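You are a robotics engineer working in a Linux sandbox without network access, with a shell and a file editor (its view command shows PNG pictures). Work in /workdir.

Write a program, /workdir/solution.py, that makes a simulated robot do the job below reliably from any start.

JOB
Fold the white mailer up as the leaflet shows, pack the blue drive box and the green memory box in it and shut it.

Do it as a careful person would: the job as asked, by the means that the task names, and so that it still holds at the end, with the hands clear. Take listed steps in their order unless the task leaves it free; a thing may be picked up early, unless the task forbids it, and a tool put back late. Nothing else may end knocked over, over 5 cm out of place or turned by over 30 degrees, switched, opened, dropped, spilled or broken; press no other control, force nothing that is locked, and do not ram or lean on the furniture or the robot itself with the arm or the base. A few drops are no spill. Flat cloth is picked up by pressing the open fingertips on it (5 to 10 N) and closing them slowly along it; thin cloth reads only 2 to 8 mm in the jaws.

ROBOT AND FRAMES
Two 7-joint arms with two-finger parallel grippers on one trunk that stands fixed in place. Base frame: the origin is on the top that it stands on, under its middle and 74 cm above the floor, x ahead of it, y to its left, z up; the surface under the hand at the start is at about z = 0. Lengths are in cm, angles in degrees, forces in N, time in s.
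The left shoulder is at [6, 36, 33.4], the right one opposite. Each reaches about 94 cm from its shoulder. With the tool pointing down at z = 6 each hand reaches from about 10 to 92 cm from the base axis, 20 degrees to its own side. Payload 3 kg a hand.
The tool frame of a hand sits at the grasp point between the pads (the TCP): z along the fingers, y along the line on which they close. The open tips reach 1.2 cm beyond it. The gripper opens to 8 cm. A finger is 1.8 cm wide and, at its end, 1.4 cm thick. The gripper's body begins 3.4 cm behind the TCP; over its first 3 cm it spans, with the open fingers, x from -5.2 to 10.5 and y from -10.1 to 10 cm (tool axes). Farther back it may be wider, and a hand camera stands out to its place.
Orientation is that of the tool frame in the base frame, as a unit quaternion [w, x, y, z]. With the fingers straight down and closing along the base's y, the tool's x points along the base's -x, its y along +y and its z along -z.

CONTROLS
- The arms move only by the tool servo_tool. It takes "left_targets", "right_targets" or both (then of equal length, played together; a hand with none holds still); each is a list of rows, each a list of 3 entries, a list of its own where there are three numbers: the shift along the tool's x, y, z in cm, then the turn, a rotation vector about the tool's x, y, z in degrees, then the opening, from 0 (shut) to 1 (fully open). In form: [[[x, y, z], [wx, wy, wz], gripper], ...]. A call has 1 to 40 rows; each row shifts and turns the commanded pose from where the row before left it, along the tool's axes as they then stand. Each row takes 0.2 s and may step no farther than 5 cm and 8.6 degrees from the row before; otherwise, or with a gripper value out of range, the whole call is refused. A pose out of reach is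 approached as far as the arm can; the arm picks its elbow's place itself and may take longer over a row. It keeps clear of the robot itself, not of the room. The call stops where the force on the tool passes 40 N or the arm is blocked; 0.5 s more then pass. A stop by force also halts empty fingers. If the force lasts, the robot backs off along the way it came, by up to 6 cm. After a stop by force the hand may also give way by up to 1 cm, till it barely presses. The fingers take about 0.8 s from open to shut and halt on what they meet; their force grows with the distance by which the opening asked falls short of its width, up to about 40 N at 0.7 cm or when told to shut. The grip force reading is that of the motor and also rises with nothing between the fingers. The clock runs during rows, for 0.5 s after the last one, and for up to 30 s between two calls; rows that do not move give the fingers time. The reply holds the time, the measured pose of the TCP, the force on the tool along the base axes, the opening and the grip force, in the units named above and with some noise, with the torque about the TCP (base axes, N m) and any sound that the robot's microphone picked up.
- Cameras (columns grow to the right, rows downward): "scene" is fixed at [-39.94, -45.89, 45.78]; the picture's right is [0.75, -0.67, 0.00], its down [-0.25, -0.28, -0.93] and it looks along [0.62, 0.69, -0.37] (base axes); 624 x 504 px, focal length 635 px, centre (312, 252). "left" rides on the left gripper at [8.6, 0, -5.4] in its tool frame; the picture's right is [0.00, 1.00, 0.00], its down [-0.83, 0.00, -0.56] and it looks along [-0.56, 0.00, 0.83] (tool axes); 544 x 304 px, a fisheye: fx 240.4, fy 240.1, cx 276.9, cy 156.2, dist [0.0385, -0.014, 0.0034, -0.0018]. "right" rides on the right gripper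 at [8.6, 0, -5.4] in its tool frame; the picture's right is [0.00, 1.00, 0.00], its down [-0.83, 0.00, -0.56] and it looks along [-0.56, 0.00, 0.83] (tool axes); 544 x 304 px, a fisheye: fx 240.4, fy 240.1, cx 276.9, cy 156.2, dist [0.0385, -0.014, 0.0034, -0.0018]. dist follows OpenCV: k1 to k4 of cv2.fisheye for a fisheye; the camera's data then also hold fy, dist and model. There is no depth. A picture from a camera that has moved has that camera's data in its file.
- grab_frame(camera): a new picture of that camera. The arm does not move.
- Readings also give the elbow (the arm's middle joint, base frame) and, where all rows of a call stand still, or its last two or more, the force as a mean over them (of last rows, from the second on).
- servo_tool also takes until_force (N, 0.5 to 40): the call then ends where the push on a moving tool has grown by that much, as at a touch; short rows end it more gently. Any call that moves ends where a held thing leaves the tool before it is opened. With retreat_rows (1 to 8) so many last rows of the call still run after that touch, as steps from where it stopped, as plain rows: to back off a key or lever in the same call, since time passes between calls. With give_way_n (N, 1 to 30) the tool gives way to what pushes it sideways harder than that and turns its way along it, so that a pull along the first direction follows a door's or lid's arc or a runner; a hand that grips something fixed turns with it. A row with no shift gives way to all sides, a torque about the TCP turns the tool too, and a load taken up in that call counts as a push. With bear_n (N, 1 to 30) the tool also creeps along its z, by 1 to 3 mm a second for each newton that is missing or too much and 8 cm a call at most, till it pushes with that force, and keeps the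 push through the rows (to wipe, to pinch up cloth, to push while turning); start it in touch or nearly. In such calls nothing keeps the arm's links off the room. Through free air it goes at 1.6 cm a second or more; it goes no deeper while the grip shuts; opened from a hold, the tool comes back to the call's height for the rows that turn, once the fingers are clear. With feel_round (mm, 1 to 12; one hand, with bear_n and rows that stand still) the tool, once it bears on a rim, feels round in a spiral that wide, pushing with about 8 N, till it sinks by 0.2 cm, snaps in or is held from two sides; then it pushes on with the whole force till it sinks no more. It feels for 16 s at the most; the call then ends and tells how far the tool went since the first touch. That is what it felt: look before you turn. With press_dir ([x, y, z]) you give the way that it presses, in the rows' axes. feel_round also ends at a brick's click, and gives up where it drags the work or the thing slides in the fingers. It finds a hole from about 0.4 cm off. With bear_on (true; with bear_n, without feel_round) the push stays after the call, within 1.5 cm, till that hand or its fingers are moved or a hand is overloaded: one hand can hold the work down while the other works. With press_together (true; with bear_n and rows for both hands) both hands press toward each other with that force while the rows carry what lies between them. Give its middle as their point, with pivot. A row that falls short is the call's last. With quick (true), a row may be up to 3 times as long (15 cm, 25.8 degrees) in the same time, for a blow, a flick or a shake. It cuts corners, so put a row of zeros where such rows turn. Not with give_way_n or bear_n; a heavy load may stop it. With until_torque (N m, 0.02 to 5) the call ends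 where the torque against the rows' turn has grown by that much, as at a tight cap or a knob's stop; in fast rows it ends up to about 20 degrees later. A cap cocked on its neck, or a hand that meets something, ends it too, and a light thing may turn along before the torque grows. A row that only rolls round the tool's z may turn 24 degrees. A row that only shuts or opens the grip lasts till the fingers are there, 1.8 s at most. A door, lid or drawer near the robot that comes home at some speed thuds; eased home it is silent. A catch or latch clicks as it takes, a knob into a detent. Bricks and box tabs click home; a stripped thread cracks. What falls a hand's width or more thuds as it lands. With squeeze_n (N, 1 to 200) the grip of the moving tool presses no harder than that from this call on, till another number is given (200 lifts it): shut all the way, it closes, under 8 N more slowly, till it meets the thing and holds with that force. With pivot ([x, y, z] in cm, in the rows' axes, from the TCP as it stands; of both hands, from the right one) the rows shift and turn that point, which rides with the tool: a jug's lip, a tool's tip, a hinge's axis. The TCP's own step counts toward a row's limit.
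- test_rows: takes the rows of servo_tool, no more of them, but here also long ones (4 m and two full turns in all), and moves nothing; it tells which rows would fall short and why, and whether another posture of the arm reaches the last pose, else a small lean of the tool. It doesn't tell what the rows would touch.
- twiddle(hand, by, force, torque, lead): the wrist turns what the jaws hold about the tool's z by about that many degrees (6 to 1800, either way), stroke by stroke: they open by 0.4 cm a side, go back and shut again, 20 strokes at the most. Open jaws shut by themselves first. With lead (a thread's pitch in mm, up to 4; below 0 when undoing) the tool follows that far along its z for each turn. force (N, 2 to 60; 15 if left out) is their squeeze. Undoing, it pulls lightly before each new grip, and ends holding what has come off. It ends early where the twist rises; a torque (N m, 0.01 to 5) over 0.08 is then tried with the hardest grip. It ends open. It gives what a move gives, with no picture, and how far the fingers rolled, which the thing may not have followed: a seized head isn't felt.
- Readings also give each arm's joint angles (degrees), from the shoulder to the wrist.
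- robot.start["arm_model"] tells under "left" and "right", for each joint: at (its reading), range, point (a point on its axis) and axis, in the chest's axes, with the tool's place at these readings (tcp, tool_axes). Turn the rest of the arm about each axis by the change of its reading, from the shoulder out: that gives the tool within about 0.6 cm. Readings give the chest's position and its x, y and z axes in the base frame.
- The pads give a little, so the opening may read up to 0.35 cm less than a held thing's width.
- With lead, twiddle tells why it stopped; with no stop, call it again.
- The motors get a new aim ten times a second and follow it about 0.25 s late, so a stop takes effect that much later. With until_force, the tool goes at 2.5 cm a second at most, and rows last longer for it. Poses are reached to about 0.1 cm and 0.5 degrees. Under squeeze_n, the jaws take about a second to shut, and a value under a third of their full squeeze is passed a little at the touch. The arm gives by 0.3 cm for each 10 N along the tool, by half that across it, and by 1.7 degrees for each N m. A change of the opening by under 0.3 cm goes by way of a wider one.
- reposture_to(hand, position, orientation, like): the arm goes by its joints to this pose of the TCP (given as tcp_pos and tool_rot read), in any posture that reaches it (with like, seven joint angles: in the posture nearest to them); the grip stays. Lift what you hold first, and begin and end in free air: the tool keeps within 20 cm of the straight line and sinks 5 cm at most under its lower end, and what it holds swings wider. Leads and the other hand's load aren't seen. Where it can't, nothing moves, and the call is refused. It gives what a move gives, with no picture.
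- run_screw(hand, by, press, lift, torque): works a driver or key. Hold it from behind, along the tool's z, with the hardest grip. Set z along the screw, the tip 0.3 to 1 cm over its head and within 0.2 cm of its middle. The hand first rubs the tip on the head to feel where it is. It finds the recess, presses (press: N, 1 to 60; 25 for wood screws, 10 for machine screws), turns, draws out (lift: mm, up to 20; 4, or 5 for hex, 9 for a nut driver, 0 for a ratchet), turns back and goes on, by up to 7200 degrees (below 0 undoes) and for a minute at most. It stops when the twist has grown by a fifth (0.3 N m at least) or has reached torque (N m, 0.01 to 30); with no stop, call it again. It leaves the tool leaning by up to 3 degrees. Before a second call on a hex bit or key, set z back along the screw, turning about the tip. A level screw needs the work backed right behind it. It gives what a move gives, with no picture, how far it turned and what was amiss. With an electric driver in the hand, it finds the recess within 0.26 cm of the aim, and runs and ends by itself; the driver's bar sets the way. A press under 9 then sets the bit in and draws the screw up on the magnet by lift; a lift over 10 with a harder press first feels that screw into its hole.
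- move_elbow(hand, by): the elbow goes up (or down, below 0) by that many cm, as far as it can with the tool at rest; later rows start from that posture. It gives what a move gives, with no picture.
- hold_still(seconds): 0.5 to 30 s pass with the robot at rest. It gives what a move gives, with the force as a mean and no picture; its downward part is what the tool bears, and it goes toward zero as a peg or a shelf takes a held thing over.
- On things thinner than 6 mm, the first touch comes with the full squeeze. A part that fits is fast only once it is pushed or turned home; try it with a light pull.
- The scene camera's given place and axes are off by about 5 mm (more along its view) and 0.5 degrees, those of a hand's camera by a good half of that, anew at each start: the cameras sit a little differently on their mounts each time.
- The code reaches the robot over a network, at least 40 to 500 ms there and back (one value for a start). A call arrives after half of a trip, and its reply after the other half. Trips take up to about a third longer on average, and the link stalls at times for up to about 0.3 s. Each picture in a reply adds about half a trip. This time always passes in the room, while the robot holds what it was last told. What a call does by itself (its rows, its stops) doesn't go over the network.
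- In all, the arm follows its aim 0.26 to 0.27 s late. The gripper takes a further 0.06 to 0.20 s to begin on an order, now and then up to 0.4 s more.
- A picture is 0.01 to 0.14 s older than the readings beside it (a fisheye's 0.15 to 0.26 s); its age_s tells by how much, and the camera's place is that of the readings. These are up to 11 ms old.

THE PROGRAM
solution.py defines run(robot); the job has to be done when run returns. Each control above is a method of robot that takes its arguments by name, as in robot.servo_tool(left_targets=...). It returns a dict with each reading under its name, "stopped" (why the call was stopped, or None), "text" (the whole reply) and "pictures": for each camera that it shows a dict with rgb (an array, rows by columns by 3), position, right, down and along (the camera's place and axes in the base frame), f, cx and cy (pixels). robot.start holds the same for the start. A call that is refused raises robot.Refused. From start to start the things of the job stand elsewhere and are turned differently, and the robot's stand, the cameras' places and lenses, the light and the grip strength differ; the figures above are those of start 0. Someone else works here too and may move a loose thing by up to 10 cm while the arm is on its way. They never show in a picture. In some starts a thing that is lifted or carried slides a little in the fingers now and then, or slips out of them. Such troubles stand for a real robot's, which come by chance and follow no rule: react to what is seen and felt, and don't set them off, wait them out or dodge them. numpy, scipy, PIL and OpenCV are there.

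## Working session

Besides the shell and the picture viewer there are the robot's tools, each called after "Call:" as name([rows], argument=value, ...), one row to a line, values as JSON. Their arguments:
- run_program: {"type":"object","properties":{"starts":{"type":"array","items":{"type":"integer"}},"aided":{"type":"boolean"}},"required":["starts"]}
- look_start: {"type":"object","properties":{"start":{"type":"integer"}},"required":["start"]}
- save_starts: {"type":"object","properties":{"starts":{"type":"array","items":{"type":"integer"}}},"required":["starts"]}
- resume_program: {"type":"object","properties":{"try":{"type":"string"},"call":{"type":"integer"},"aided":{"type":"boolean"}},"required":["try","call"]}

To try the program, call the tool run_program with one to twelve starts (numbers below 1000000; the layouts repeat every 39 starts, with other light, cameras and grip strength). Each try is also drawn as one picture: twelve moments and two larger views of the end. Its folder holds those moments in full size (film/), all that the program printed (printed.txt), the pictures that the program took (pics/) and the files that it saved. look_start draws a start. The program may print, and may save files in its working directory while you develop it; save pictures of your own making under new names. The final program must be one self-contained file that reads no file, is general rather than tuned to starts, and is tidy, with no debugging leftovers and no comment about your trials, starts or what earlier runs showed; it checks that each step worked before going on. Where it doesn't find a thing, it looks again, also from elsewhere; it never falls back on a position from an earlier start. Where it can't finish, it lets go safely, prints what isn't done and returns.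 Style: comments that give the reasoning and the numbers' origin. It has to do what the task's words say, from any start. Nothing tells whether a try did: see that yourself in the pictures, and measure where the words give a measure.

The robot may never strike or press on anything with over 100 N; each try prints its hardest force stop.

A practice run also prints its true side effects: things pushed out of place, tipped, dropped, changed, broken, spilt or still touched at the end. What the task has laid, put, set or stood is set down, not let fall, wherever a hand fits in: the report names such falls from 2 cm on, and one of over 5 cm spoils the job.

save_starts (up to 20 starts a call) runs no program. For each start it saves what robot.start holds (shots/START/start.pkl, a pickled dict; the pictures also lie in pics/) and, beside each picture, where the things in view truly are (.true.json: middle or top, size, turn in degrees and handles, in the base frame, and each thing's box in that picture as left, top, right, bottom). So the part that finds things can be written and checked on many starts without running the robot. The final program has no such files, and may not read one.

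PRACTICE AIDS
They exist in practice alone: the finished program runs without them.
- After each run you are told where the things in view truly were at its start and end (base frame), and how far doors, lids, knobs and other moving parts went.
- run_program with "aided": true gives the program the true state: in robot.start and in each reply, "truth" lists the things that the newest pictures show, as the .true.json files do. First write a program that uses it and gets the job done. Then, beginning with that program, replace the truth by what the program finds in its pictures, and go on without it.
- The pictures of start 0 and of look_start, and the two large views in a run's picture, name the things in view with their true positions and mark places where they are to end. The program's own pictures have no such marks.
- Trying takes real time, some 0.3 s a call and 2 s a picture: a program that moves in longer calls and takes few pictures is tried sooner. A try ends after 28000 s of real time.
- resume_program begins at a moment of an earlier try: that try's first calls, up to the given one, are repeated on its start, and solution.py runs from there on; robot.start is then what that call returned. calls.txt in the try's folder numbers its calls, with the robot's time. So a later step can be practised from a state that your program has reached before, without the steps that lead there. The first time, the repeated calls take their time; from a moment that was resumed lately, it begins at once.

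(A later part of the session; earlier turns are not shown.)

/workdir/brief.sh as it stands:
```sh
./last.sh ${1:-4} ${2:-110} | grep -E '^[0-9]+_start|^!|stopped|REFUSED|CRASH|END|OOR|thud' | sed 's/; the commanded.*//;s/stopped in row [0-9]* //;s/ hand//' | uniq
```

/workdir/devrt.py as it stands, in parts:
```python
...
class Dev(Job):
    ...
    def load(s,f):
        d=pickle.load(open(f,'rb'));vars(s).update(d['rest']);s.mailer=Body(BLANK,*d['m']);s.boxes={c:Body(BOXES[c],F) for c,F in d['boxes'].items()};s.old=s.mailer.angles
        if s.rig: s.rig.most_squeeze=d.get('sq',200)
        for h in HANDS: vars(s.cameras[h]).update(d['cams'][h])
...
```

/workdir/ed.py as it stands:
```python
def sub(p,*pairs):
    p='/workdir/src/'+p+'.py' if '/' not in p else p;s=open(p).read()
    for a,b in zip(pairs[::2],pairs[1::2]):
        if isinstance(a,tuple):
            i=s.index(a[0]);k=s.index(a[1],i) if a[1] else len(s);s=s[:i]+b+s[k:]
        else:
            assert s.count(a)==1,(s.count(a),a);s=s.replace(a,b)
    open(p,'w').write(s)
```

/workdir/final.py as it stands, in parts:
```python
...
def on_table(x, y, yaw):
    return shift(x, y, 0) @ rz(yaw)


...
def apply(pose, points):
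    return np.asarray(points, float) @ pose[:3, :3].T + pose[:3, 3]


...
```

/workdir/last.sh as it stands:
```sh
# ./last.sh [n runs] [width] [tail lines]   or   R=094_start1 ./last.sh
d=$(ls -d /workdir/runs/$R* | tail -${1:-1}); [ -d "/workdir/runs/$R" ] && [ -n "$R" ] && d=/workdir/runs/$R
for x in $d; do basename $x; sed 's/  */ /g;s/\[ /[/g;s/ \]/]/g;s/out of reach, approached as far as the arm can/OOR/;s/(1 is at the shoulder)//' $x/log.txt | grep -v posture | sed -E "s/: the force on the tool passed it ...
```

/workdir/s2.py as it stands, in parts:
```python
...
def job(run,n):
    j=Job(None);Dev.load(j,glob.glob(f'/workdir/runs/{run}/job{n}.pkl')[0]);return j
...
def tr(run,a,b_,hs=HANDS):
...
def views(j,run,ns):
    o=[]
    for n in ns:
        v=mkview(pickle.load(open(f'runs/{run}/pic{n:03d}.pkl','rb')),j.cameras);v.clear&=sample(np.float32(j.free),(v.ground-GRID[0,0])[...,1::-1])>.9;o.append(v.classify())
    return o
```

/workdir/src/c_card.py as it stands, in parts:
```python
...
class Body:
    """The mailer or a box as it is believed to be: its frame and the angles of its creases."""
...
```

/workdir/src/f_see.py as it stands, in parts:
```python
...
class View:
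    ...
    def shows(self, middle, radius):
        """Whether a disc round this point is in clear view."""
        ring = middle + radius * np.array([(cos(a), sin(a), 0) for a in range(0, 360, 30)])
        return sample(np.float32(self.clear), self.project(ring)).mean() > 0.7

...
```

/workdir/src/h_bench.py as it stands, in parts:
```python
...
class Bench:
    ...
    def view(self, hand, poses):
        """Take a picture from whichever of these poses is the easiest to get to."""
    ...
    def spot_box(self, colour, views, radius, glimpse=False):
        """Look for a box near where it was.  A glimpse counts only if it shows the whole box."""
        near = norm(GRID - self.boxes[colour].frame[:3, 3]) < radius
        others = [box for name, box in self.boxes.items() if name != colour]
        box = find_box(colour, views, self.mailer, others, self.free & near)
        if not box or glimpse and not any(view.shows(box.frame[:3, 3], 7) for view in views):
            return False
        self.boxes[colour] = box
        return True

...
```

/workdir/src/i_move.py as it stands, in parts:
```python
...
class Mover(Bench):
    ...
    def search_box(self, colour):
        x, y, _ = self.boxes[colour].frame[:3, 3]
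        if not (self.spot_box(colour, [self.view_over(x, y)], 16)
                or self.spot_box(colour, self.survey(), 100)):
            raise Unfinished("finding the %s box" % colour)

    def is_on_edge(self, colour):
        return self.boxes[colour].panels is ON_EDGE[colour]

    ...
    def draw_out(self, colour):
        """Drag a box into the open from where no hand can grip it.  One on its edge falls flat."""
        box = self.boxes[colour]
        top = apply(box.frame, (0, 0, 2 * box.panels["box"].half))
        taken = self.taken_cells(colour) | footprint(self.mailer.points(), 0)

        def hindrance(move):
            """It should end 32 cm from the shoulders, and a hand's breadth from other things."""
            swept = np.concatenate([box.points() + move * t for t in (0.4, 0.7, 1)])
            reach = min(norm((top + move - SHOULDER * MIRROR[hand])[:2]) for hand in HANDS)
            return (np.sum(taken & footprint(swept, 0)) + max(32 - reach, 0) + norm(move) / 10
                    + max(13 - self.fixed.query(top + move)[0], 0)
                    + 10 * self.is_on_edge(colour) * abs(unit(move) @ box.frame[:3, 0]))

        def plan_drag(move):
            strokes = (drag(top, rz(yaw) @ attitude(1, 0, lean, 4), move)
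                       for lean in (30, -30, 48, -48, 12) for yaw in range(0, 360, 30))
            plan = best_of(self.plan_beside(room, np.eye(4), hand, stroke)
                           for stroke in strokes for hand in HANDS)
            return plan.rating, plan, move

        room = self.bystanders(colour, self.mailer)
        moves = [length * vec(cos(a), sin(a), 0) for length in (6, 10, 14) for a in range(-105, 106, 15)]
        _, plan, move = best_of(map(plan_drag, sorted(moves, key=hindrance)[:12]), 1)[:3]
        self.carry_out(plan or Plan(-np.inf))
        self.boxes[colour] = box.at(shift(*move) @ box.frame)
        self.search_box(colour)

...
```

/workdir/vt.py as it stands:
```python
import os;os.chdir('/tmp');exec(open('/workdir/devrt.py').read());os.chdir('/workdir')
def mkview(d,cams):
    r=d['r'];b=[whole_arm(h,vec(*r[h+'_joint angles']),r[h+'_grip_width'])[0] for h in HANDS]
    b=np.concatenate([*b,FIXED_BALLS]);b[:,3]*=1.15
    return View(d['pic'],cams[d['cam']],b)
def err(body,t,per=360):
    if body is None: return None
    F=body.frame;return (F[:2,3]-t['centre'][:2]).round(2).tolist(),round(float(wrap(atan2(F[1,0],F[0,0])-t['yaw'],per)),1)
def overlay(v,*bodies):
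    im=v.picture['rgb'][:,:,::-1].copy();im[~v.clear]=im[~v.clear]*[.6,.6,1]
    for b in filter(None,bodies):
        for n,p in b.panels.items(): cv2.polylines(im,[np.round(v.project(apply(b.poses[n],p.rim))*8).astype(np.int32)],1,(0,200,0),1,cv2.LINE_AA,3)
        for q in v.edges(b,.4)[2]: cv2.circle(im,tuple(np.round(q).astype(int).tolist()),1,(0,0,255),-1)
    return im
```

Call:
run_program(starts=[29,30,31,32,33,34,35,36,37,38,1,21], aided=true)

```text
start 29: the program ran to its end; ended at 983 s after 365 calls; force stops 1, the hardest at 40 N; side effects: none; picture: runs/103_start29/film.png
truly, at the start (base frame, cm): white mailer middle [9.7, -16.1, 0.2], turned -79.0 degrees; blue drive box middle [17.4, 19.1, 0.8], turned -117.0 degrees; white mailer inside top [10.1, -16.1, 0.3], turned -79.0 degrees; green memory box middle [22.6, -54.3, 0.8], turned -19.0 degrees; mailer leaflet middle [58.1, -11.0, 13.3], turned -81.0 degrees; white mailer tuck flap middle [33.6, -11.3, 0.2], turned to -0.0 degrees (shut 90.0, open 0.0); white mailer lid middle [26.0, -12.9, 0.2], turned to -0.0 degrees (shut 90.0, open 0.0); white mailer right lid wing middle [27.9, -22.5, 0.2], turned to 0.0 degrees (shut 90.0, open 0.0); white mailer left lid wing middle [24.1, -3.2, 0.2], turned to 0.0 degrees (shut 90.0, open 0.0)
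truly, at the end (base frame, cm): white mailer middle [27.8, -9.8, 0.2], turned 61.0 degrees; blue drive box middle [27.3, -9.0, 2.7], turned 40.0 degrees; white mailer inside top [27.4, -9.6, 0.3], turned 61.0 degrees; green memory box middle [27.4, -9.6, 1.1], turned -30.0 degrees; white mailer left wall top middle [23.6, -17.2, 6.1], turned to 85.3 degrees (shut 90.0, open 0.0); white mailer left outer wall middle [23.5, -17.5, 3.1], turned to 89.5 degrees (shut 90.0, open 0.0); white mailer left lid wing middle [23.7, -16.4, 3.9], turned to 88.9 degrees (shut 90.0, open 0.0); white mailer left inner wall middle [23.8, -16.9, 3.2], turned to 93.9 degrees (shut 90.0, open 0.0)
truly, parts that move: white mailer tuck flap turns from 90 (shut) to 0 (open) degrees: -0 at the start, -0 to 99.8 on the way, 86.8 at the end; white mailer lid turns from 90 (shut) to 0 (open) degrees: -0 at the start, -1.5 to 91.7 on the way, 91.7 at the end; white mailer right lid wing turns from 90 (shut) to 0 (open) degrees: 0 at the start, 0 to 155.5 on the way, 89.4 at the end; white mailer left lid wing turns from 90 (shut) to 0 (open) degrees: 0 at the start, -0.7 to 153.2 on the way, 88.9 at the end; white mailer right inner wall turns from 90 (shut) to 0 (open) degrees: 0 at the start, 0 to 103.1 on the way, 90.1 at the end; white mailer right back ear turns from 90 (shut) to 0 (open) degrees: 0 at the start, 0 to 144.1 on the way, 89.4 at the end; white mailer right wall top turns from 90 (shut) to 0 (open) degrees: 0 at the start, 0 to 89.7 on the way, 89.2 at the end; white mailer right outer wall turns from 90 (shut) to 0 (open) degrees: -0 at the start, -0 to 90.5 on the way, 89.5 at the end

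start 30: the program ran to its end; ended at 949 s after 313 calls; force stops 0; side effects: none; picture: runs/103_start30/film.png
truly, at the start (base frame, cm): white mailer middle [26.7, 14.5, 0.2], turned 89.0 degrees; white mailer inside top [26.3, 14.5, 0.3], turned 89.0 degrees; green memory box middle [33.4, 43.1, 0.8], turned -13.0 degrees; white mailer right inner wall middle [26.9, 32.8, 0.2], turned to 0.0 degrees (shut 90.0, open 0.0); white mailer left front ear middle [34.8, 3.6, 0.2], turned to -0.0 degrees (shut 90.0, open 0.0); white mailer right wall top middle [26.8, 29.6, 0.2], turned to 0.0 degrees (shut 90.0, open 0.0); white mailer right front ear middle [35.0, 25.3, 0.2], turned to -0.0 degrees (shut 90.0, open 0.0); white mailer front wall middle [35.0, 14.4, 0.2], turned to 0.0 degrees (shut 90.0, open 0.0); white mailer right outer wall middle [26.8, 26.3, 0.2], turned to -0.0 degrees (shut 90.0, open 0.0); white mailer left wall top middle [26.6, -0.6, 0.2], turned to 0.0 degrees (shut 90.0, open 0.0); white mailer left inner wall middle [26.5, -3.8, 0.2], turned to 0.0 degrees (shut 90.0, open 0.0); white mailer left outer wall middle [26.6, 2.7, 0.2], turned to -0.0 degrees (shut 90.0, open 0.0); white mailer right back ear middle [18.6, 25.4, 0.2], turned to 0.0 degrees (shut 90.0, open 0.0)
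truly, at the end (base frame, cm): white mailer middle [27.8, -10.0, 0.2], turned 60.0 degrees; blue drive box middle [27.2, -9.3, 2.7], turned 40.0 degrees; white mailer inside top [27.4, -9.8, 0.3], turned 60.0 degrees; green memory box middle [27.3, -9.7, 1.1], turned -30.0 degrees; white mailer left wall top middle [23.5, -17.4, 6.1], turned to 85.7 degrees (shut 90.0, open 0.0); white mailer left outer wall middle [23.3, -17.6, 3.1], turned to 89.5 degrees (shut 90.0, open 0.0); white mailer left lid wing middle [23.5, -16.4, 3.9], turned to 89.4 degrees (shut 90.0, open 0.0); white mailer left inner wall middle [23.7, -17.0, 3.2], turned to 93.6 degrees (shut 90.0, open 0.0)
truly, parts that move: white mailer right inner wall turns from 90 (shut) to 0 (open) degrees: 0 at the start, 0 to 109.1 on the way, 90.8 at the end; white mailer left front ear turns from 90 (shut) to 0 (open) degrees: -0 at the start, -0 to 144.1 on the way, 89.4 at the end; white mailer right wall top turns from 90 (shut) to 0 (open) degrees: 0 at the start, 0 to 89.2 on the way, 88.5 at the end; white mailer right front ear turns from 90 (shut) to 0 (open) degrees: -0 at the start, -0 to 143.9 on the way, 89.4 at the end; white mailer front wall turns from 90 (shut) to 0 (open) degrees: 0 at the start, -0.2 to 88 on the way, 83.9 at the end; white mailer right outer wall turns from 90 (shut) to 0 (open) degrees: -0 at the start, -0 to 90.5 on the way, 89.5 at the end; white mailer left wall top turns from 90 (shut) to 0 (open) degrees: 0 at the start, -0.6 to 88.5 on the way, 85.7 at the end; white mailer left inner wall turns from 90 (shut) to 0 (open) degrees: 0 at the start, 0 to 108 on the way, 93.6 at the end

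start 31: the program ran to its end; ended at 833 s after 300 calls; force stops 1, the hardest at 40 N; side effects: none; picture: runs/103_start31/film.png
truly, at the start (base frame, cm): white mailer middle [26.5, -0.8, 0.2], turned 92.0 degrees; blue drive box middle [26.0, -40.5, 0.8], turned 26.0 degrees; white mailer inside top [26.1, -0.8, 0.3], turned 92.0 degrees; green memory box middle [12.2, 19.8, 0.8], turned 135.0 degrees; white mailer right front ear middle [34.2, 10.4, 0.2], turned to -0.0 degrees (shut 90.0, open 0.0); white mailer front wall middle [34.8, -0.4, 0.2], turned to 0.0 degrees (shut 90.0, open 0.0); white mailer left front ear middle [35.2, -11.3, 0.2], turned to -0.0 degrees (shut 90.0, open 0.0); white mailer left inner wall middle [27.3, -19.1, 0.2], turned to 0.0 degrees (shut 90.0, open 0.0); white mailer right outer wall middle [26.0, 11.0, 0.2], turned to -0.0 degrees (shut 90.0, open 0.0); white mailer right wall top middle [25.8, 14.3, 0.2], turned to 0.0 degrees (shut 90.0, open 0.0); white mailer left wall top middle [27.2, -15.9, 0.2], turned to 0.0 degrees (shut 90.0, open 0.0); white mailer right inner wall middle [25.7, 17.5, 0.2], turned to 0.0 degrees (shut 90.0, open 0.0); white mailer left outer wall middle [27.0, -12.6, 0.2], turned to -0.0 degrees (shut 90.0, open 0.0); white mailer right back ear middle [17.8, 9.7, 0.2], turned to 0.0 degrees (shut 90.0, open 0.0)
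truly, at the end (base frame, cm): white mailer middle [28.0, -10.0, 0.2], turned 60.0 degrees; blue drive box middle [27.3, -9.7, 2.7], turned -99.0 degrees; white mailer inside top [27.7, -9.8, 0.3], turned 60.0 degrees; green memory box middle [27.4, -9.8, 1.1], turned 150.0 degrees; white mailer left wall top middle [23.7, -17.4, 6.1], turned to 85.1 degrees (shut 90.0, open 0.0); white mailer left outer wall middle [23.6, -17.7, 3.1], turned to 89.5 degrees (shut 90.0, open 0.0); white mailer left lid wing middle [24.2, -16.6, 3.8], turned to 92.3 degrees (shut 90.0, open 0.0); white mailer left inner wall middle [23.9, -17.1, 3.2], turned to 94.2 degrees (shut 90.0, open 0.0)
truly, parts that move: white mailer right front ear turns from 90 (shut) to 0 (open) degrees: -0 at the start, -0 to 145.4 on the way, 89.5 at the end; white mailer front wall turns from 90 (shut) to 0 (open) degrees: 0 at the start, -0.3 to 88.7 on the way, 83.7 at the end; white mailer left front ear turns from 90 (shut) to 0 (open) degrees: -0 at the start, -0 to 143.3 on the way, 89.4 at the end; white mailer left inner wall turns from 90 (shut) to 0 (open) degrees: 0 at the start, 0 to 110.1 on the way, 94.2 at the end; white mailer right outer wall turns from 90 (shut) to 0 (open) degrees: -0 at the start, -0 to 90.5 on the way, 89.5 at the end; white mailer right wall top turns from 90 (shut) to 0 (open) degrees: 0 at the start, 0 to 90.2 on the way, 87.8 at the end; white mailer left wall top turns from 90 (shut) to 0 (open) degrees: 0 at the start, -0.7 to 87.9 on the way, 85.1 at the end; white mailer right inner wall turns from 90 (shut) to 0 (open) degrees: 0 at the start, 0 to 109.5 on the way, 91.5 at the end

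start 32: the program ran to its end; ended at 1110 s after 353 calls; force stops 0; side effects: none; picture: runs/103_start32/film.png
truly, at the start (base frame, cm): white mailer middle [19.7, 4.5, 0.2], turned 102.0 degrees; blue drive box middle [15.4, -24.5, 0.8], turned 125.0 degrees; white mailer inside top [19.4, 4.4, 0.3], turned 102.0 degrees; green memory box middle [0.0, 22.0, 0.8], turned -47.0 degrees; white mailer left front ear middle [30.0, -4.5, 0.2], turned to -0.0 degrees (shut 90.0, open 0.0); white mailer left inner wall middle [23.5, -13.4, 0.2], turned to 0.0 degrees (shut 90.0, open 0.0); white mailer left wall top middle [22.8, -10.3, 0.2], turned to 0.0 degrees (shut 90.0, open 0.0); white mailer left outer wall middle [22.1, -7.1, 0.2], turned to -0.0 degrees (shut 90.0, open 0.0); white mailer front wall middle [27.9, 6.2, 0.2], turned to 0.0 degrees (shut 90.0, open 0.0)
truly, at the end (base frame, cm): white mailer middle [28.2, -9.7, 0.2], turned 61.0 degrees; blue drive box middle [27.8, -9.1, 2.7], turned 40.0 degrees; white mailer inside top [27.8, -9.6, 0.3], turned 61.0 degrees; green memory box middle [27.7, -9.7, 1.1], turned -29.0 degrees; white mailer left wall top middle [24.0, -17.2, 6.1], turned to 84.4 degrees (shut 90.0, open 0.0); white mailer left front ear middle [26.9, -18.8, 3.2], turned to 89.4 degrees (shut 90.0, open 0.0); white mailer left lid wing middle [24.4, -16.5, 3.9], turned to 88.9 degrees (shut 90.0, open 0.0); white mailer left outer wall middle [23.9, -17.5, 3.1], turned to 89.5 degrees (shut 90.0, open 0.0); white mailer left inner wall middle [24.2, -16.9, 3.2], turned to 94.8 degrees (shut 90.0, open 0.0)
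truly, parts that move: white mailer left front ear turns from 90 (shut) to 0 (open) degrees: -0 at the start, -0 to 143.5 on the way, 89.4 at the end; white mailer left inner wall turns from 90 (shut) to 0 (open) degrees: 0 at the start, 0 to 105.9 on the way, 94.8 at the end; white mailer left wall top turns from 90 (shut) to 0 (open) degrees: 0 at the start, -0.6 to 89.1 on the way, 84.4 at the end; white mailer left outer wall turns from 90 (shut) to 0 (open) degrees: -0 at the start, -0.1 to 90.4 on the way, 89.5 at the end; white mailer front wall turns from 90 (shut) to 0 (open) degrees: 0 at the start, -0.1 to 87.1 on the way, 83.8 at the end; white mailer right outer wall turns from 90 (shut) to 0 (open) degrees: -0 at the start, -0 to 90.5 on the way, 89.5 at the end; white mailer right wall top turns from 90 (shut) to 0 (open) degrees: 0 at the start, 0 to 91 on the way, 88.3 at the end; white mailer right front ear turns from 90 (shut) to 0 (open) degrees: -0 at the start, -0 to 143 on the way, 89.4 at the end

start 33: the program ran to its end; ended at 984 s after 335 calls; force stops 0; side effects: blue drive box was let fall 2 cm into its place; picture: runs/103_start33/film.png
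truly, at the start (base frame, cm): white mailer middle [20.1, 21.7, 0.2], turned 70.0 degrees; blue drive box middle [15.2, -12.5, 0.8], turned -164.0 degrees; white mailer inside top [19.7, 21.8, 0.3], turned 70.0 degrees; green memory box middle [24.4, 50.9, 0.8], turned -91.0 degrees; white mailer front wall middle [27.9, 18.9, 0.2], turned to 0.0 degrees (shut 90.0, open 0.0); white mailer right front ear middle [31.5, 29.1, 0.2], turned to -0.0 degrees (shut 90.0, open 0.0)
truly, at the end (base frame, cm): white mailer middle [27.8, -10.0, 0.2], turned 60.0 degrees; blue drive box middle [27.1, -9.4, 2.7], turned -140.0 degrees; white mailer inside top [27.4, -9.8, 0.3], turned 60.0 degrees; green memory box middle [27.5, -9.7, 1.1], turned 150.0 degrees; white mailer left wall top middle [23.5, -17.4, 6.1], turned to 87.1 degrees (shut 90.0, open 0.0); white mailer left lid wing middle [23.9, -16.7, 4.0], turned to 89.1 degrees (shut 90.0, open 0.0); white mailer left outer wall middle [23.3, -17.6, 3.1], turned to 89.5 degrees (shut 90.0, open 0.0); white mailer left inner wall middle [23.7, -17.0, 3.2], turned to 92.2 degrees (shut 90.0, open 0.0)
truly, parts that move: white mailer front wall turns from 90 (shut) to 0 (open) degrees: 0 at the start, -0.1 to 86.4 on the way, 84 at the end; white mailer right front ear turns from 90 (shut) to 0 (open) degrees: -0 at the start, -0 to 143.1 on the way, 89.4 at the end; white mailer right inner wall turns from 90 (shut) to 0 (open) degrees: 0 at the start, 0 to 109.1 on the way, 89.3 at the end; white mailer right wall top turns from 90 (shut) to 0 (open) degrees: 0 at the start, 0 to 91 on the way, 90 at the end; white mailer right outer wall turns from 90 (shut) to 0 (open) degrees: -0 at the start, -0 to 90.5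 on the way, 89.5 at the end; white mailer right back ear turns from 90 (shut) to 0 (open) degrees: 0 at the start, 0 to 142.1 on the way, 89.5 at the end; white mailer left outer wall turns from 90 (shut) to 0 (open) degrees: -0 at the start, -0.1 to 90.6 on the way, 89.5 at the end; white mailer left front ear turns from 90 (shut) to 0 (open) degrees: -0 at the start, -0 to 145 on the way, 89.4 at the end

start 34: the program ran to its end; ended at 1036 s after 340 calls; force stops 0; side effects: none; picture: runs/103_start34/film.png
truly, at the start (base frame, cm): white mailer middle [33.5, 14.9, 0.2], turned 94.0 degrees; blue drive box middle [19.7, -19.3, 0.8], turned -175.0 degrees; white mailer inside top [33.1, 14.9, 0.3], turned 94.0 degrees; green memory box middle [30.6, 44.5, 0.8], turned 71.0 degrees; white mailer left front ear middle [42.5, 4.7, 0.2], turned to -0.0 degrees (shut 90.0, open 0.0); white mailer front wall middle [41.8, 15.5, 0.2], turned to 0.0 degrees (shut 90.0, open 0.0); white mailer left outer wall middle [34.4, 3.1, 0.2], turned to -0.0 degrees (shut 90.0, open 0.0); white mailer left wall top middle [34.6, -0.2, 0.2], turned to 0.0 degrees (shut 90.0, open 0.0); white mailer left inner wall middle [34.9, -3.4, 0.2], turned to 0.0 degrees (shut 90.0, open 0.0); white mailer right inner wall middle [32.0, 33.1, 0.2], turned to 0.0 degrees (shut 90.0, open 0.0); white mailer right front ear middle [40.8, 26.4, 0.2], turned to -0.0 degrees (shut 90.0, open 0.0); white mailer right wall top middle [32.3, 29.9, 0.2], turned to 0.0 degrees (shut 90.0, open 0.0); white mailer right outer wall middle [32.5, 26.6, 0.2], turned to -0.0 degrees (shut 90.0, open 0.0); white mailer left back ear middle [26.1, 3.4, 0.2], turned to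 0.0 degrees (shut 90.0, open 0.0); white mailer back wall middle [25.1, 14.2, 0.2], turned to -0.0 degrees (shut 90.0, open 0.0); white mailer right back ear middle [24.4, 25.1, 0.2], turned to 0.0 degrees (shut 90.0, open 0.0)
truly, at the end (base frame, cm): white mailer middle [28.0, -9.6, 0.2], turned 61.0 degrees; blue drive box middle [27.6, -9.0, 2.7], turned 39.0 degrees; white mailer inside top [27.6, -9.4, 0.3], turned 61.0 degrees; green memory box middle [27.6, -9.6, 1.1], turned -29.0 degrees; white mailer left wall top middle [23.8, -17.0, 6.1], turned to 84.9 degrees (shut 90.0, open 0.0); white mailer left lid wing middle [24.2, -16.3, 3.8], turned to 88.9 degrees (shut 90.0, open 0.0); white mailer left outer wall middle [23.6, -17.3, 3.1], turned to 89.5 degrees (shut 90.0, open 0.0); white mailer left inner wall middle [24.0, -16.7, 3.2], turned to 94.4 degrees (shut 90.0, open 0.0)
truly, parts that move: white mailer left front ear turns from 90 (shut) to 0 (open) degrees: -0 at the start, -0 to 144.4 on the way, 89.4 at the end; white mailer front wall turns from 90 (shut) to 0 (open) degrees: 0 at the start, 0 to 89 on the way, 83.8 at the end; white mailer left outer wall turns from 90 (shut) to 0 (open) degrees: -0 at the start, -0 to 89.6 on the way, 89.5 at the end; white mailer left wall top turns from 90 (shut) to 0 (open) degrees: 0 at the start, -0.6 to 89.8 on the way, 84.9 at the end; white mailer left inner wall turns from 90 (shut) to 0 (open) degrees: 0 at the start, 0 to 106.1 on the way, 94.4 at the end; white mailer right inner wall turns from 90 (shut) to 0 (open) degrees: 0 at the start, 0 to 107.2 on the way, 90.7 at the end; white mailer right front ear turns from 90 (shut) to 0 (open) degrees: -0 at the start, -0 to 142.5 on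 the way, 89.4 at the end; white mailer right wall top turns from 90 (shut) to 0 (open) degrees: 0 at the start, 0 to 89.8 on the way, 88.6 at the end

start 35: the program ran to its end; ended at 1024 s after 388 calls; force stops 1, the hardest at 40 N; side effects: none; picture: runs/103_start35/film.png
truly, at the start (base frame, cm): white mailer middle [9.6, -17.6, 0.2], turned -77.0 degrees; blue drive box middle [22.2, 11.6, 0.8], turned -131.0 degrees; white mailer inside top [10.0, -17.5, 0.3], turned -77.0 degrees; green memory box middle [27.1, -41.7, 0.8], turned 152.0 degrees; mailer leaflet middle [53.3, -13.8, 13.3], turned -104.0 degrees; white mailer tuck flap middle [33.3, -12.0, 0.2], turned to -0.0 degrees (shut 90.0, open 0.0); white mailer lid middle [25.7, -13.8, 0.2], turned to -0.0 degrees (shut 90.0, open 0.0); white mailer right lid wing middle [28.1, -23.4, 0.2], turned to 0.0 degrees (shut 90.0, open 0.0); white mailer left lid wing middle [23.5, -4.2, 0.2], turned to 0.0 degrees (shut 90.0, open 0.0); white mailer back wall middle [17.8, -15.7, 0.2], turned to -0.0 degrees (shut 90.0, open 0.0)
truly, at the end (base frame, cm): white mailer middle [27.8, -10.0, 0.2], turned 61.0 degrees; blue drive box middle [27.5, -9.3, 2.7], turned -141.0 degrees; white mailer inside top [27.5, -9.8, 0.3], turned 61.0 degrees; green memory box middle [27.5, -9.9, 1.1], turned 150.0 degrees; white mailer left wall top middle [23.7, -17.4, 6.1], turned to 85.3 degrees (shut 90.0, open 0.0); white mailer left lid wing middle [24.0, -16.7, 3.9], turned to 88.9 degrees (shut 90.0, open 0.0); white mailer left outer wall middle [23.5, -17.7, 3.1], turned to 89.5 degrees (shut 90.0, open 0.0); white mailer left inner wall middle [23.8, -17.1, 3.2],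 turned to 94.0 degrees (shut 90.0, open 0.0)
truly, parts that move: white mailer tuck flap turns from 90 (shut) to 0 (open) degrees: -0 at the start, -0 to 100.3 on the way, 89.8 at the end; white mailer lid turns from 90 (shut) to 0 (open) degrees: -0 at the start, -1.8 to 89.3 on the way, 89.3 at the end; white mailer right lid wing turns from 90 (shut) to 0 (open) degrees: 0 at the start, 0 to 153 on the way, 88.9 at the end; white mailer left lid wing turns from 90 (shut) to 0 (open) degrees: 0 at the start, -1.5 to 152.9 on the way, 88.9 at the end; white mailer back wall turns from 90 (shut) to 0 (open) degrees: -0 at the start, -0 to 91.3 on the way, 91.2 at the end; white mailer right inner wall turns from 90 (shut) to 0 (open) degrees: 0 at the start, 0 to 101.4 on the way, 89.7 at the end; white mailer right back ear turns from 90 (shut) to 0 (open) degrees: 0 at the start, 0 to 90.3 on the way, 89.5 at the end; white mailer right wall top turns from 90 (shut) to 0 (open) degrees: 0 at the start, 0 to 90.3 on the way, 89.6 at the end

start 36: the program ran to its end; ended at 911 s after 340 calls; force stops 0; side effects: none; picture: runs/103_start36/film.png
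truly, at the start (base frame, cm): white mailer middle [23.2, -10.6, 0.2], turned 78.0 degrees; blue drive box middle [28.5, -40.4, 0.8], turned -138.0 degrees; white mailer inside top [22.8, -10.5, 0.3], turned 78.0 degrees; green memory box middle [19.2, 21.4, 0.8], turned -157.0 degrees; white mailer left front ear middle [29.0, -22.9, 0.2], turned to -0.0 degrees (shut 90.0, open 0.0); white mailer left inner wall middle [19.5, -28.6, 0.2], turned to 0.0 degrees (shut 90.0, open 0.0); white mailer left wall top middle [20.1, -25.4, 0.2], turned to 0.0 degrees (shut 90.0, open 0.0); white mailer left outer wall middle [20.8, -22.2, 0.2], turned to -0.0 degrees (shut 90.0, open 0.0); white mailer front wall middle [31.3, -12.3, 0.2], turned to 0.0 degrees (shut 90.0, open 0.0); white mailer right front ear middle [33.4, -1.7, 0.2], turned to -0.0 degrees (shut 90.0, open 0.0); white mailer left back ear middle [12.9, -19.6, 0.2], turned to 0.0 degrees (shut 90.0, open 0.0); white mailer right inner wall middle [26.9, 7.3, 0.2], turned to 0.0 degrees (shut 90.0, open 0.0); white mailer right wall top middle [26.2, 4.1, 0.2], turned to 0.0 degrees (shut 90.0, open 0.0)
truly, at the end (base frame, cm): white mailer middle [27.7, -9.7, 0.2], turned 61.0 degrees; blue drive box middle [27.2, -9.4, 2.7], turned 81.0 degrees; white mailer inside top [27.4, -9.5, 0.3], turned 61.0 degrees; green memory box middle [27.6, -9.6, 1.1], turned -30.0 degrees; white mailer left wall top middle [23.6, -17.2, 6.1], turned to 84.8 degrees (shut 90.0, open 0.0); white mailer left lid wing middle [24.0, -16.5, 4.0], turned to 90.6 degrees (shut 90.0, open 0.0); white mailer left outer wall middle [23.4, -17.5, 3.1], turned to 89.5 degrees (shut 90.0, open 0.0); white mailer left inner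 wall middle [23.7, -16.8, 3.2], turned to 94.5 degrees (shut 90.0, open 0.0)
truly, parts that move: white mailer left front ear turns from 90 (shut) to 0 (open) degrees: -0 at the start, -0 to 142.8 on the way, 89.4 at the end; white mailer left inner wall turns from 90 (shut) to 0 (open) degrees: 0 at the start, 0 to 103.4 on the way, 94.5 at the end; white mailer left wall top turns from 90 (shut) to 0 (open) degrees: 0 at the start, -0.7 to 87.2 on the way, 84.8 at the end; white mailer left outer wall turns from 90 (shut) to 0 (open) degrees: -0 at the start, -0 to 90.4 on the way, 89.5 at the end; white mailer front wall turns from 90 (shut) to 0 (open) degrees: 0 at the start, -0.2 to 88.1 on the way, 83.9 at the end; white mailer right front ear turns from 90 (shut) to 0 (open) degrees: -0 at the start, -0 to 144 on the way, 89.4 at the end; white mailer left back ear turns from 90 (shut) to 0 (open) degrees: 0 at the start, 0 to 143.9 on the way, 89.5 at the end; white mailer right inner wall turns from 90 (shut) to 0 (open) degrees: 0 at the start, 0 to 103 on the way, 90.1 at the end

start 37: the program ran to its end; ended at 940 s after 349 calls; force stops 1, the hardest at 40 N; side effects: none; picture: runs/103_start37/film.png
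truly, at the start (base frame, cm): white mailer middle [21.1, 6.5, 0.2], turned 111.0 degrees; blue drive box middle [28.4, -33.5, 0.8], turned -17.0 degrees; white mailer inside top [20.7, 6.3, 0.3], turned 111.0 degrees; green memory box middle [28.4, 27.3, 0.8], turned -2.0 degrees; white mailer left front ear middle [32.6, -0.8, 0.2], turned to -0.0 degrees (shut 90.0, open 0.0); white mailer left inner wall middle [27.5, -10.7, 0.2], turned to 0.0 degrees (shut 90.0, open 0.0); white mailer right front ear middle [24.9, 19.5, 0.2], turned to -0.0 degrees (shut 90.0, open 0.0); white mailer left wall top middle [26.4, -7.6, 0.2], turned to 0.0 degrees (shut 90.0, open 0.0)
truly, at the end (base frame, cm): white mailer middle [28.1, -9.8, 0.2], turned 59.0 degrees; blue drive box middle [27.4, -9.8, 2.7], turned -100.0 degrees; white mailer inside top [27.7, -9.6, 0.3], turned 59.0 degrees; green memory box middle [27.8, -9.8, 1.1], turned -30.0 degrees; white mailer left wall top middle [23.7, -17.1, 6.1], turned to 85.2 degrees (shut 90.0, open 0.0); white mailer left outer wall middle [23.5, -17.4, 3.1], turned to 89.5 degrees (shut 90.0, open 0.0); white mailer left lid wing middle [24.1, -16.3, 3.8], turned to 92.6 degrees (shut 90.0, open 0.0); white mailer left inner wall middle [23.9, -16.8, 3.2], turned to 94.0 degrees (shut 90.0, open 0.0)
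truly, parts that move: white mailer left front ear turns from 90 (shut) to 0 (open) degrees: -0 at the start, -0 to 144.1 on the way, 89.4 at the end; white mailer left inner wall turns from 90 (shut) to 0 (open) degrees: 0 at the start, 0 to 104.4 on the way, 94 at the end; white mailer right front ear turns from 90 (shut) to 0 (open) degrees: -0 at the start, -0 to 144.6 on the way, 89.4 at the end; white mailer left wall top turns from 90 (shut) to 0 (open) degrees: 0 at the start, -0.5 to 88.7 on the way, 85.2 at the end; white mailer right inner wall turns from 90 (shut) to 0 (open) degrees: 0 at the start, 0 to 101.1 on the way, 89.3 at the end; white mailer right outer wall turns from 90 (shut) to 0 (open) degrees: -0 at the start, -0 to 90.4 on the way, 89.5 at the end; white mailer right wall top turns from 90 (shut) to 0 (open) degrees: 0 at the start, 0 to 98.7 on the way, 90.1 at the end; white mailer right back ear turns from 90 (shut) to 0 (open) degrees: 0 at the start, 0 to 143.7 on the way, 89.5 at the end

start 38: the program ran to its end; ended at 1040 s after 378 calls; force stops 0; side effects: none; picture: runs/103_start38/film.png
truly, at the start (base frame, cm): white mailer middle [12.8, 14.6, 0.2], turned -78.0 degrees; blue drive box middle [31.8, 48.7, 0.8], turned 88.0 degrees; white mailer inside top [13.2, 14.7, 0.3], turned -78.0 degrees; green memory box middle [12.5, -17.7, 0.8], turned 125.0 degrees; mailer leaflet middle [50.0, 16.8, 13.3], turned -88.0 degrees; white mailer tuck flap middle [36.6, 19.7, 0.2], turned to -0.0 degrees (shut 90.0, open 0.0); white mailer right lid wing middle [31.1, 8.4, 0.2], turned to 0.0 degrees (shut 90.0, open 0.0); white mailer lid middle [29.0, 18.1, 0.2], turned to -0.0 degrees (shut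 90.0, open 0.0); white mailer left lid wing middle [26.9, 27.7, 0.2], turned to 0.0 degrees (shut 90.0, open 0.0); insulating tape middle [66.0, -21.0, 1.0], turned -90.0 degrees; white mailer right back ear middle [23.1, 5.7, 0.2], turned to 0.0 degrees (shut 90.0, open 0.0)
truly, at the end (base frame, cm): white mailer left wall top middle [26.1, -18.1, 6.1], turned to 87.5 degrees (shut 90.0, open 0.0); white mailer left outer wall middle [26.2, -18.5, 3.1], turned to 89.5 degrees (shut 90.0, open 0.0); white mailer left lid wing middle [25.6, -17.3, 3.9], turned to 93.4 degrees (shut 90.0, open 0.0); white mailer left inner wall middle [26.0, -17.8, 3.2], turned to 91.8 degrees (shut 90.0, open 0.0); mailer leaflet middle [50.0, 16.8, 13.3], turned -88.0 degrees
truly, parts that move: white mailer tuck flap turns from 90 (shut) to 0 (open) degrees: -0 at the start, -0 to 100.3 on the way, 87.3 at the end; white mailer right lid wing turns from 90 (shut) to 0 (open) degrees: 0 at the start, 0 to 160.6 on the way, 92.2 at the end; white mailer lid turns from 90 (shut) to 0 (open) degrees: -0 at the start, -2.6 to 91.3 on the way, 91.2 at the end; white mailer left lid wing turns from 90 (shut) to 0 (open) degrees: 0 at the start, -0.8 to 162.2 on the way, 93.4 at the end; white mailer right back ear turns from 90 (shut) to 0 (open) degrees: 0 at the start, 0 to 144.1 on the way, 89.4 at the end; white mailer left back ear turns from 90 (shut) to 0 (open) degrees: 0 at the start, 0 to 143.7 on the way, 89.4 at the end; white mailer left inner wall turns from 90 (shut) to 0 (open) degrees: 0 at the start, 0 to 109 on the way, 91.8 at the end; white mailer left wall top turns from 90 (shut) to 0 (open) degrees: 0 at the start, -0.7 to 88.2 on the way, 87.5 at the end

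start 1: the program ran to its end; ended at 829 s after 305 calls; force stops 0; side effects: none; picture: runs/103_start1/film.png
truly, at the start (base frame, cm): white mailer middle [28.5, -1.3, 0.2], turned 86.0 degrees; blue drive box middle [25.2, -33.9, 0.8], turned 27.0 degrees; white mailer inside top [28.1, -1.3, 0.3], turned 86.0 degrees; green memory box middle [11.7, 19.9, 0.8], turned 70.0 degrees; white mailer left front ear middle [36.0, -12.7, 0.2], turned to -0.0 degrees (shut 90.0, open 0.0); white mailer left inner wall middle [27.2, -19.6, 0.2], turned to 0.0 degrees (shut 90.0, open 0.0); white mailer right front ear middle [37.5, 8.9, 0.2], turned to -0.0 degrees (shut 90.0, open 0.0); white mailer left wall top middle [27.5, -16.4, 0.2], turned to 0.0 degrees (shut 90.0, open 0.0); white mailer left outer wall middle [27.7, -13.1, 0.2], turned to -0.0 degrees (shut 90.0, open 0.0); white mailer front wall middle [36.8, -1.9, 0.2], turned to 0.0 degrees (shut 90.0, open 0.0); white mailer right wall top middle [29.6, 13.7, 0.2], turned to 0.0 degrees (shut 90.0, open 0.0); white mailer right outer wall middle [29.4, 10.4, 0.2], turned to -0.0 degrees (shut 90.0, open 0.0); white mailer right inner wall middle [29.8, 16.9, 0.2], turned to 0.0 degrees (shut 90.0, open 0.0)
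truly, at the end (base frame, cm): white mailer middle [28.1, -9.3, 0.2], turned 62.0 degrees; blue drive box middle [27.7, -8.8, 2.7], turned -139.0 degrees; white mailer inside top [27.7, -9.1, 0.3], turned 62.0 degrees; green memory box middle [27.3, -9.1, 1.1], turned -29.0 degrees; white mailer left wall top middle [24.0, -16.8, 6.1], turned to 85.2 degrees (shut 90.0, open 0.0); white mailer left outer wall middle [23.9, -17.1, 3.1], turned to 89.5 degrees (shut 90.0, open 0.0); white mailer left lid wing middle [24.5, -16.0, 3.8], turned to 93.4 degrees (shut 90.0, open 0.0); white mailer left inner wall middle [24.2, -16.5, 3.2], turned to 94.1 degrees (shut 90.0, open 0.0)
truly, parts that move: white mailer left front ear turns from 90 (shut) to 0 (open) degrees: -0 at the start, -0 to 142.8 on the way, 89.4 at the end; white mailer left inner wall turns from 90 (shut) to 0 (open) degrees: 0 at the start, 0 to 109.3 on the way, 94.1 at the end; white mailer right front ear turns from 90 (shut) to 0 (open) degrees: -0 at the start, -0 to 142.8 on the way, 89.4 at the end; white mailer left wall top turns from 90 (shut) to 0 (open) degrees: 0 at the start, -0.7 to 87.5 on the way, 85.2 at the end; white mailer left outer wall turns from 90 (shut) to 0 (open) degrees: -0 at the start, -0.1 to 90.4 on the way, 89.5 at the end; white mailer front wall turns from 90 (shut) to 0 (open) degrees: 0 at the start, -0.2 to 87.2 on the way, 83.9 at the end; white mailer right wall top turns from 90 (shut) to 0 (open) degrees: 0 at the start, 0 to 89.9 on the way, 89.3 at the end; white mailer right outer wall turns from 90 (shut) to 0 (open) degrees: -0 at the start, -0 to 90.4 on the way, 89.5 at the end

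start 21: the program ran to its end; ended at 939 s after 325 calls; force stops 0; side effects: none; picture: runs/103_start21/film.png
truly, at the start (base frame, cm): white mailer middle [25.3, 1.3, 0.2], turned 67.0 degrees; blue drive box middle [27.8, -34.3, 0.8], turned 80.0 degrees; white mailer inside top [24.9, 1.5, 0.3], turned 67.0 degrees; green memory box middle [19.4, 27.6, 0.8], turned -57.0 degrees; white mailer left front ear middle [28.7, -11.9, 0.2], turned to -0.0 degrees (shut 90.0, open 0.0); white mailer right front ear middle [37.0, 8.2, 0.2], turned to -0.0 degrees (shut 90.0, open 0.0); white mailer right inner wall middle [32.3, 18.2, 0.2], turned to 0.0 degrees (shut 90.0, open 0.0); white mailer front wall middle [32.9, -1.9, 0.2], turned to 0.0 degrees (shut 90.0, open 0.0); white mailer right wall top middle [31.1, 15.2, 0.2], turned to 0.0 degrees (shut 90.0, open 0.0); white mailer right outer wall middle [29.8, 12.2, 0.2], turned to -0.0 degrees (shut 90.0, open 0.0); white mailer left inner wall middle [18.2, -15.6, 0.2], turned to 0.0 degrees (shut 90.0, open 0.0); white mailer left wall top middle [19.5, -12.6, 0.2], turned to 0.0 degrees (shut 90.0, open 0.0)
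truly, at the end (base frame, cm): white mailer middle [24.1, -10.3, 0.2], turned 103.0 degrees; white mailer left wall top middle [26.1, -18.6, 6.1], turned to 89.7 degrees (shut 90.0, open 0.0); white mailer left outer wall middle [26.2, -18.9, 3.1], turned to 89.5 degrees (shut 90.0, open 0.0); white mailer left lid wing middle [25.9, -17.8, 3.9], turned to 89.2 degrees (shut 90.0, open 0.0); white mailer left inner wall middle [26.0, -18.2, 3.2], turned to 89.6 degrees (shut 90.0, open 0.0)
truly, parts that move: white mailer left front ear turns from 90 (shut) to 0 (open) degrees: -0 at the start, -0 to 144.5 on the way, 89.4 at the end; white mailer right front ear turns from 90 (shut) to 0 (open) degrees: -0 at the start, -0 to 140.9 on the way, 89.4 at the end; white mailer right inner wall turns from 90 (shut) to 0 (open) degrees: 0 at the start, -0.9 to 108.9 on the way, 91.1 at the end; white mailer front wall turns from 90 (shut) to 0 (open) degrees: 0 at the start, 0 to 87.7 on the way, 84.1 at the end; white mailer right wall top turns from 90 (shut) to 0 (open) degrees: 0 at the start, 0 to 90.2 on the way, 88.2 at the end; white mailer right outer wall turns from 90 (shut) to 0 (open) degrees: -0 at the start, -0 to 90.5 on the way, 89.5 at the end; white mailer left inner wall turns from 90 (shut) to 0 (open) degrees: 0 at the start, 0 to 105.3 on the way, 89.6 at the end; white mailer left wall top turns from 90 (shut) to 0 (open) degrees: 0 at the start, -0.8 to 90.9 on the way, 89.7 at the end
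```

```bash
cd /workdir && ./brief.sh 12
```

```text
103_start1
! 21 setting the green box aside: the box is not in the jaws
END li94 lt85 lo90 F84 rt89 ro90 ri90 rw95 B91 L90 T90 lw93
103_start21
END ri91 F84 rt88 ro90 li90 lt90 rw92 B91 L89 T90 lw89 lo90
103_start29
 70>> (left) at 40 N
 219>> (left): the held thing left the tool
! 220 setting the blue box aside: the box is not in the jaws
END T87 L92 rw89 lw89 ri90 rt89 ro90 li94 lt85 lo90 B88 F84
103_start30
END ri91 rt88 F84 ro90 lt86 li94 lo90 B86 L94 rw89 lw89 T84
103_start31
 150>> (right) at 40 N
END F84 li94 ro90 rt88 lt85 ri92 lo90 rw92 B91 L90 T89 lw92
103_start32
END li95 lt84 lo90 F84 ro90 rt88 ri91 B91 rw91 L88 lw89 T90
103_start33
END F84 ri89 rt90 ro90 lo90 lt87 B91 li92 lw89 L88 T91 rw92
103_start34
! 157 setting the blue box aside: the right met nothing where it should
! 229 packing the green box: the box is no longer where it was
END F84 lo90 lt85 li94 ri91 rt89 ro90 B91 rw90 L89 T90 lw89
103_start35
! 22 setting the blue box aside: the box is not in the jaws
 32>> (left): the held thing left the tool
! 33 setting the blue box aside: the box is not in the jaws
 88>> (right) at 40 N
END T90 L89 rw89 lw89 B91 ri90 rt90 ro90 li94 lt85 lo90 F84
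103_start36
! 240 packing the blue box: the right met nothing where it should
END li94 lt85 lo90 F84 ri90 rt89 ro90 rw89 B91 L88 T91 lw91
103_start37
 171>> (right) at 40 N
! 247 packing the blue box: the right met nothing where it should
END li94 lt85 ri89 ro90 rt90 F84 B91 rw94 L90 lo90 lw93 T89
103_start38
END T87 rw92 L91 lw93 li92 lt88 B88 ro90 lo90 F84 rt89 ri90
```

```bash
cd /workdir && for r in 103_start36 103_start37 103_start34 102_start25 102_start22 100_start12 099_start9; do R=$r ./last.sh 1 150 | grep -B2 -A2 'met nothing'; echo; done; cat > t2.py <<'E'
from s2 import *
tr('103_start36',234,241);tr('103_start37',241,248)
E
python3 t2.py; awk 'length>110' src/*.py
```

```text
235 t628 R3.0 see [26.6 4.8 95.3] | lt86
235 <drag blue [34. -49. 0.]
! 240 packing the blue box: the right hand met nothing where it should
245 t648 R2.8 see [26.9 4.9 95.9] | lt86
260 <transfer blue R2.3 tilt0 [34. -51. 179.] [27. 5. 96.]

241 t654 L2.6 see [26.7 4.8 94.4] | lt86
241 <drag blue [34. -47. -0.]
! 247 packing the blue box: the right hand met nothing where it should
252 t678 R2.8 see [26.7 4.8 94.5] | lt86
267 <transfer blue R2.7 tilt0 [34. -49. -1.] [27. 5. 94.]

151 t441 L2.8 l22:0.51 see [31.2 -10. 103.4] F84 B84 ro91 rt89 ri90 | lfe79 lbe78
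151 <drag blue [39. -35. 0.]
! 157 setting the blue box aside: the right hand met nothing where it should
173 <transfer blue R2.6 tilt0 [39. -37. 0.] [38. -41. 0.]
200 t553 R2.9 R2.8 R2.5 see [31.2 -10. 102.8] lo27 | lo22 lt4

251 t709 R2.9 see [26.3 4.9 95.1] | li94 lt85
251 <drag blue [33. -50. -91.]
! 257 packing the blue box: the right hand met nothing where it should
261 t731 R2.7 see [26.5 5. 95.2] | li94 lt85
275 <transfer blue R2.7 tilt0 [32. -50. -90.] [26. 5. 95.]

18 <transfer green R1.3 tilt30 [4. -16. -104.] [45. -26. 135.]
28 <drag blue [24. 35. 130.]
! 34 setting the blue box aside: the left hand met nothing where it should
39 <transfer blue L1.9 tilt42 [25. 36. -45.] [43. 42. 135.]
! 49 setting the blue box aside: the box is not where it was put

232 t656 R3.0 see [26.9 5. 95.3] | lt86
232 <drag blue [34. -49. -3.]
! 237 packing the blue box: the right hand met nothing where it should
242 t677 R2.8 see [27.2 5. 95.4] | lt86
257 <transfer blue R1.6 tilt0 [36. -44. -3.] [27. 5. 95.]

265 t711 L2.9 see [26.7 5. 107.4] lt90 |
265 <drag blue [38. -38. 0.]
! 271 packing the blue box: the right hand met nothing where it should
275 t734 R3.0 see [26.9 5. 107.7] |
289 <transfer blue R1.7 tilt0 [38. -39. -180.] [27. 5. 108.]

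234 r[ 3.4 0.6 26.7] F[ 0 0 -1] w5.3/0 
236 r[-54.4 -2.1 9. ] F[0 0 0] w5.3/0 
237 r[-54.3 -2.2 4.8] F[0 0 0] w0.4/0 
238 r[-54.3 -2.2 4.4] F[1 0 1] w0.4/0 
239 r[-54.4 -2.1 4.2] F[-1 0 0] w0.4/0 
240 r[-54.3 -2.1 3.9] F[0 1 0] w0.4/0 
241 r[-54.3 -2.1 3.9] F[ 0 0 -1] w2.0/0 
242 
243 r[-52.5 -3.2 9. ] F[1 0 1] w3.0/0 
244 r[-52.6 -3.3 4.8] F[ 0 0 -1] w0.4/0 
245 r[-52.6 -3.3 4.5] F[1 0 0] w0.4/0 
246 r[-52.6 -3.3 4.2] F[0 0 0] w0.4/0 
247 r[-52.6 -3.3 3.8] F[0 0 1] w0.4/0 
248 r[-52.8 -3.3 3.8] F[ 0 1 -1] w1.9/0 
```

```bash
cd /workdir && python3 - <<'E'
from ed import sub
sub('i_move','''        box = self.boxes[colour]
        top = apply(box.frame''','''        seemed_on_edge = self.is_on_edge(colour)
        self.search_box(colour)
        if seemed_on_edge and not self.is_on_edge(colour):  # a slanting view can deceive
            return
        box = self.boxes[colour]
        top = apply(box.frame''')
sub('h_bench','''A glimpse counts only if it shows the whole box."""''','''A glimpse counts only if it shows the whole box,
        lying flat."""''','''        if not box or glimpse and not any(view.shows(box.frame[:3, 3], 7) for view in views):
''','''        if not box or glimpse and not (box.panels is BOXES[colour] and views[0].shows(box.frame[:3, 3], 7)):
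''')
E
cat > t2.py <<'E'
from s2 import *
ims=[]
for run,n,jn,p in(('102_start22',49,18,(43,42,135)),('102_start25',38,18,None)):
    j=job(run,jn);v=views(j,run,[n])[0];d=pickle.load(open(f'runs/{run}/pic{n:03d}.pkl','rb'));t=d['T']['blue drive box'];print(t['centre'],t['yaw'],t.get('tilt'))
    j.boxes['blue']=Body(BOXES['blue'],on_table(*t['centre'][:2],t['yaw']));print(j.spot_box('blue',[v],6));ims.append(overlay(v,j.boxes['blue']))
cv2.imwrite('/tmp/a.png',np.hstack(ims))
E
python3 t2.py; R=102_start25 ./last.sh | head -8
```

```text
[42.9, 42.1, 0.8] 135.0 0
False
102_start25
17 found [17. 0. 106.] [20. -30. -35.] [18. 26. -22.]
17 <transfer green L1.6 tilt42 [18. 26. -22.] [32. 27. 90.]
27 <transfer blue R2.0 tilt42 [20. -30. -35.] [32. -50. -90.]
! 38 setting the blue box aside: the box is not where it was put
51 t110 L2.9 R2.0 L2.6 see [26.3 -3.4 100.8] | true [-0. -0.3 0.2] 
67 t157 L1.9 see [26.3 -3.5 101.1] rbe84 | true [-0.1 -0.3 -0.1] 
72 t173 L2.9 see [29.7 -3. 99.7] | true [-0.1 -0.3 0.3] Traceback (most recent call last):
  File "/workdir/t2.py", line 4, in <module>
    j=job(run,jn);v=views(j,run,[n])[0];d=pickle.load(open(f'runs/{run}/pic{n:03d}.pkl','rb'));t=d['T']['blue drive box'];print(t['centre'],t['yaw'],t.get('tilt'))
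  File "/workdir/s2.py", line 37, in job
    j=Job(None);Dev.load(j,glob.glob(f'/workdir/runs/{run}/job{n}.pkl')[0]);return j
                           ~~~~~~~~~~~~~~~~~~~~~~~~~~~~~~~~~~~~~~~~~~~~^^^
IndexError: list index out of range
```

View /tmp/a.png

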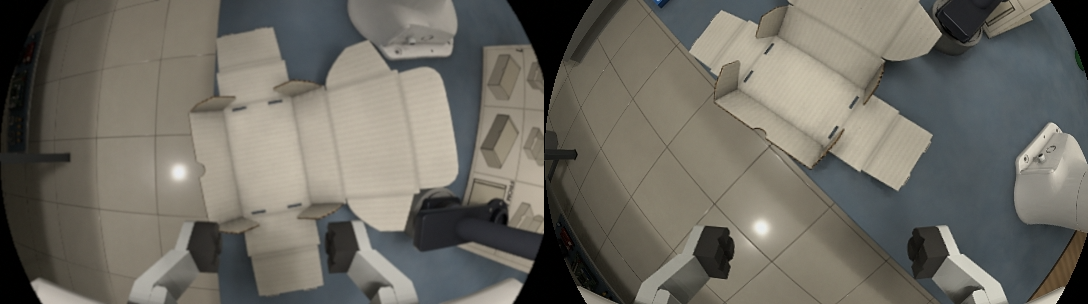

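```bash
cd /workdir && sed -i "s/38,18,None/38,17,None/" t2.py && python3 t2.py
```

```text
[42.9, 42.1, 0.8] 135.0 0
False
[32.0, -50.2, 0.8] 90.0 0
False
```

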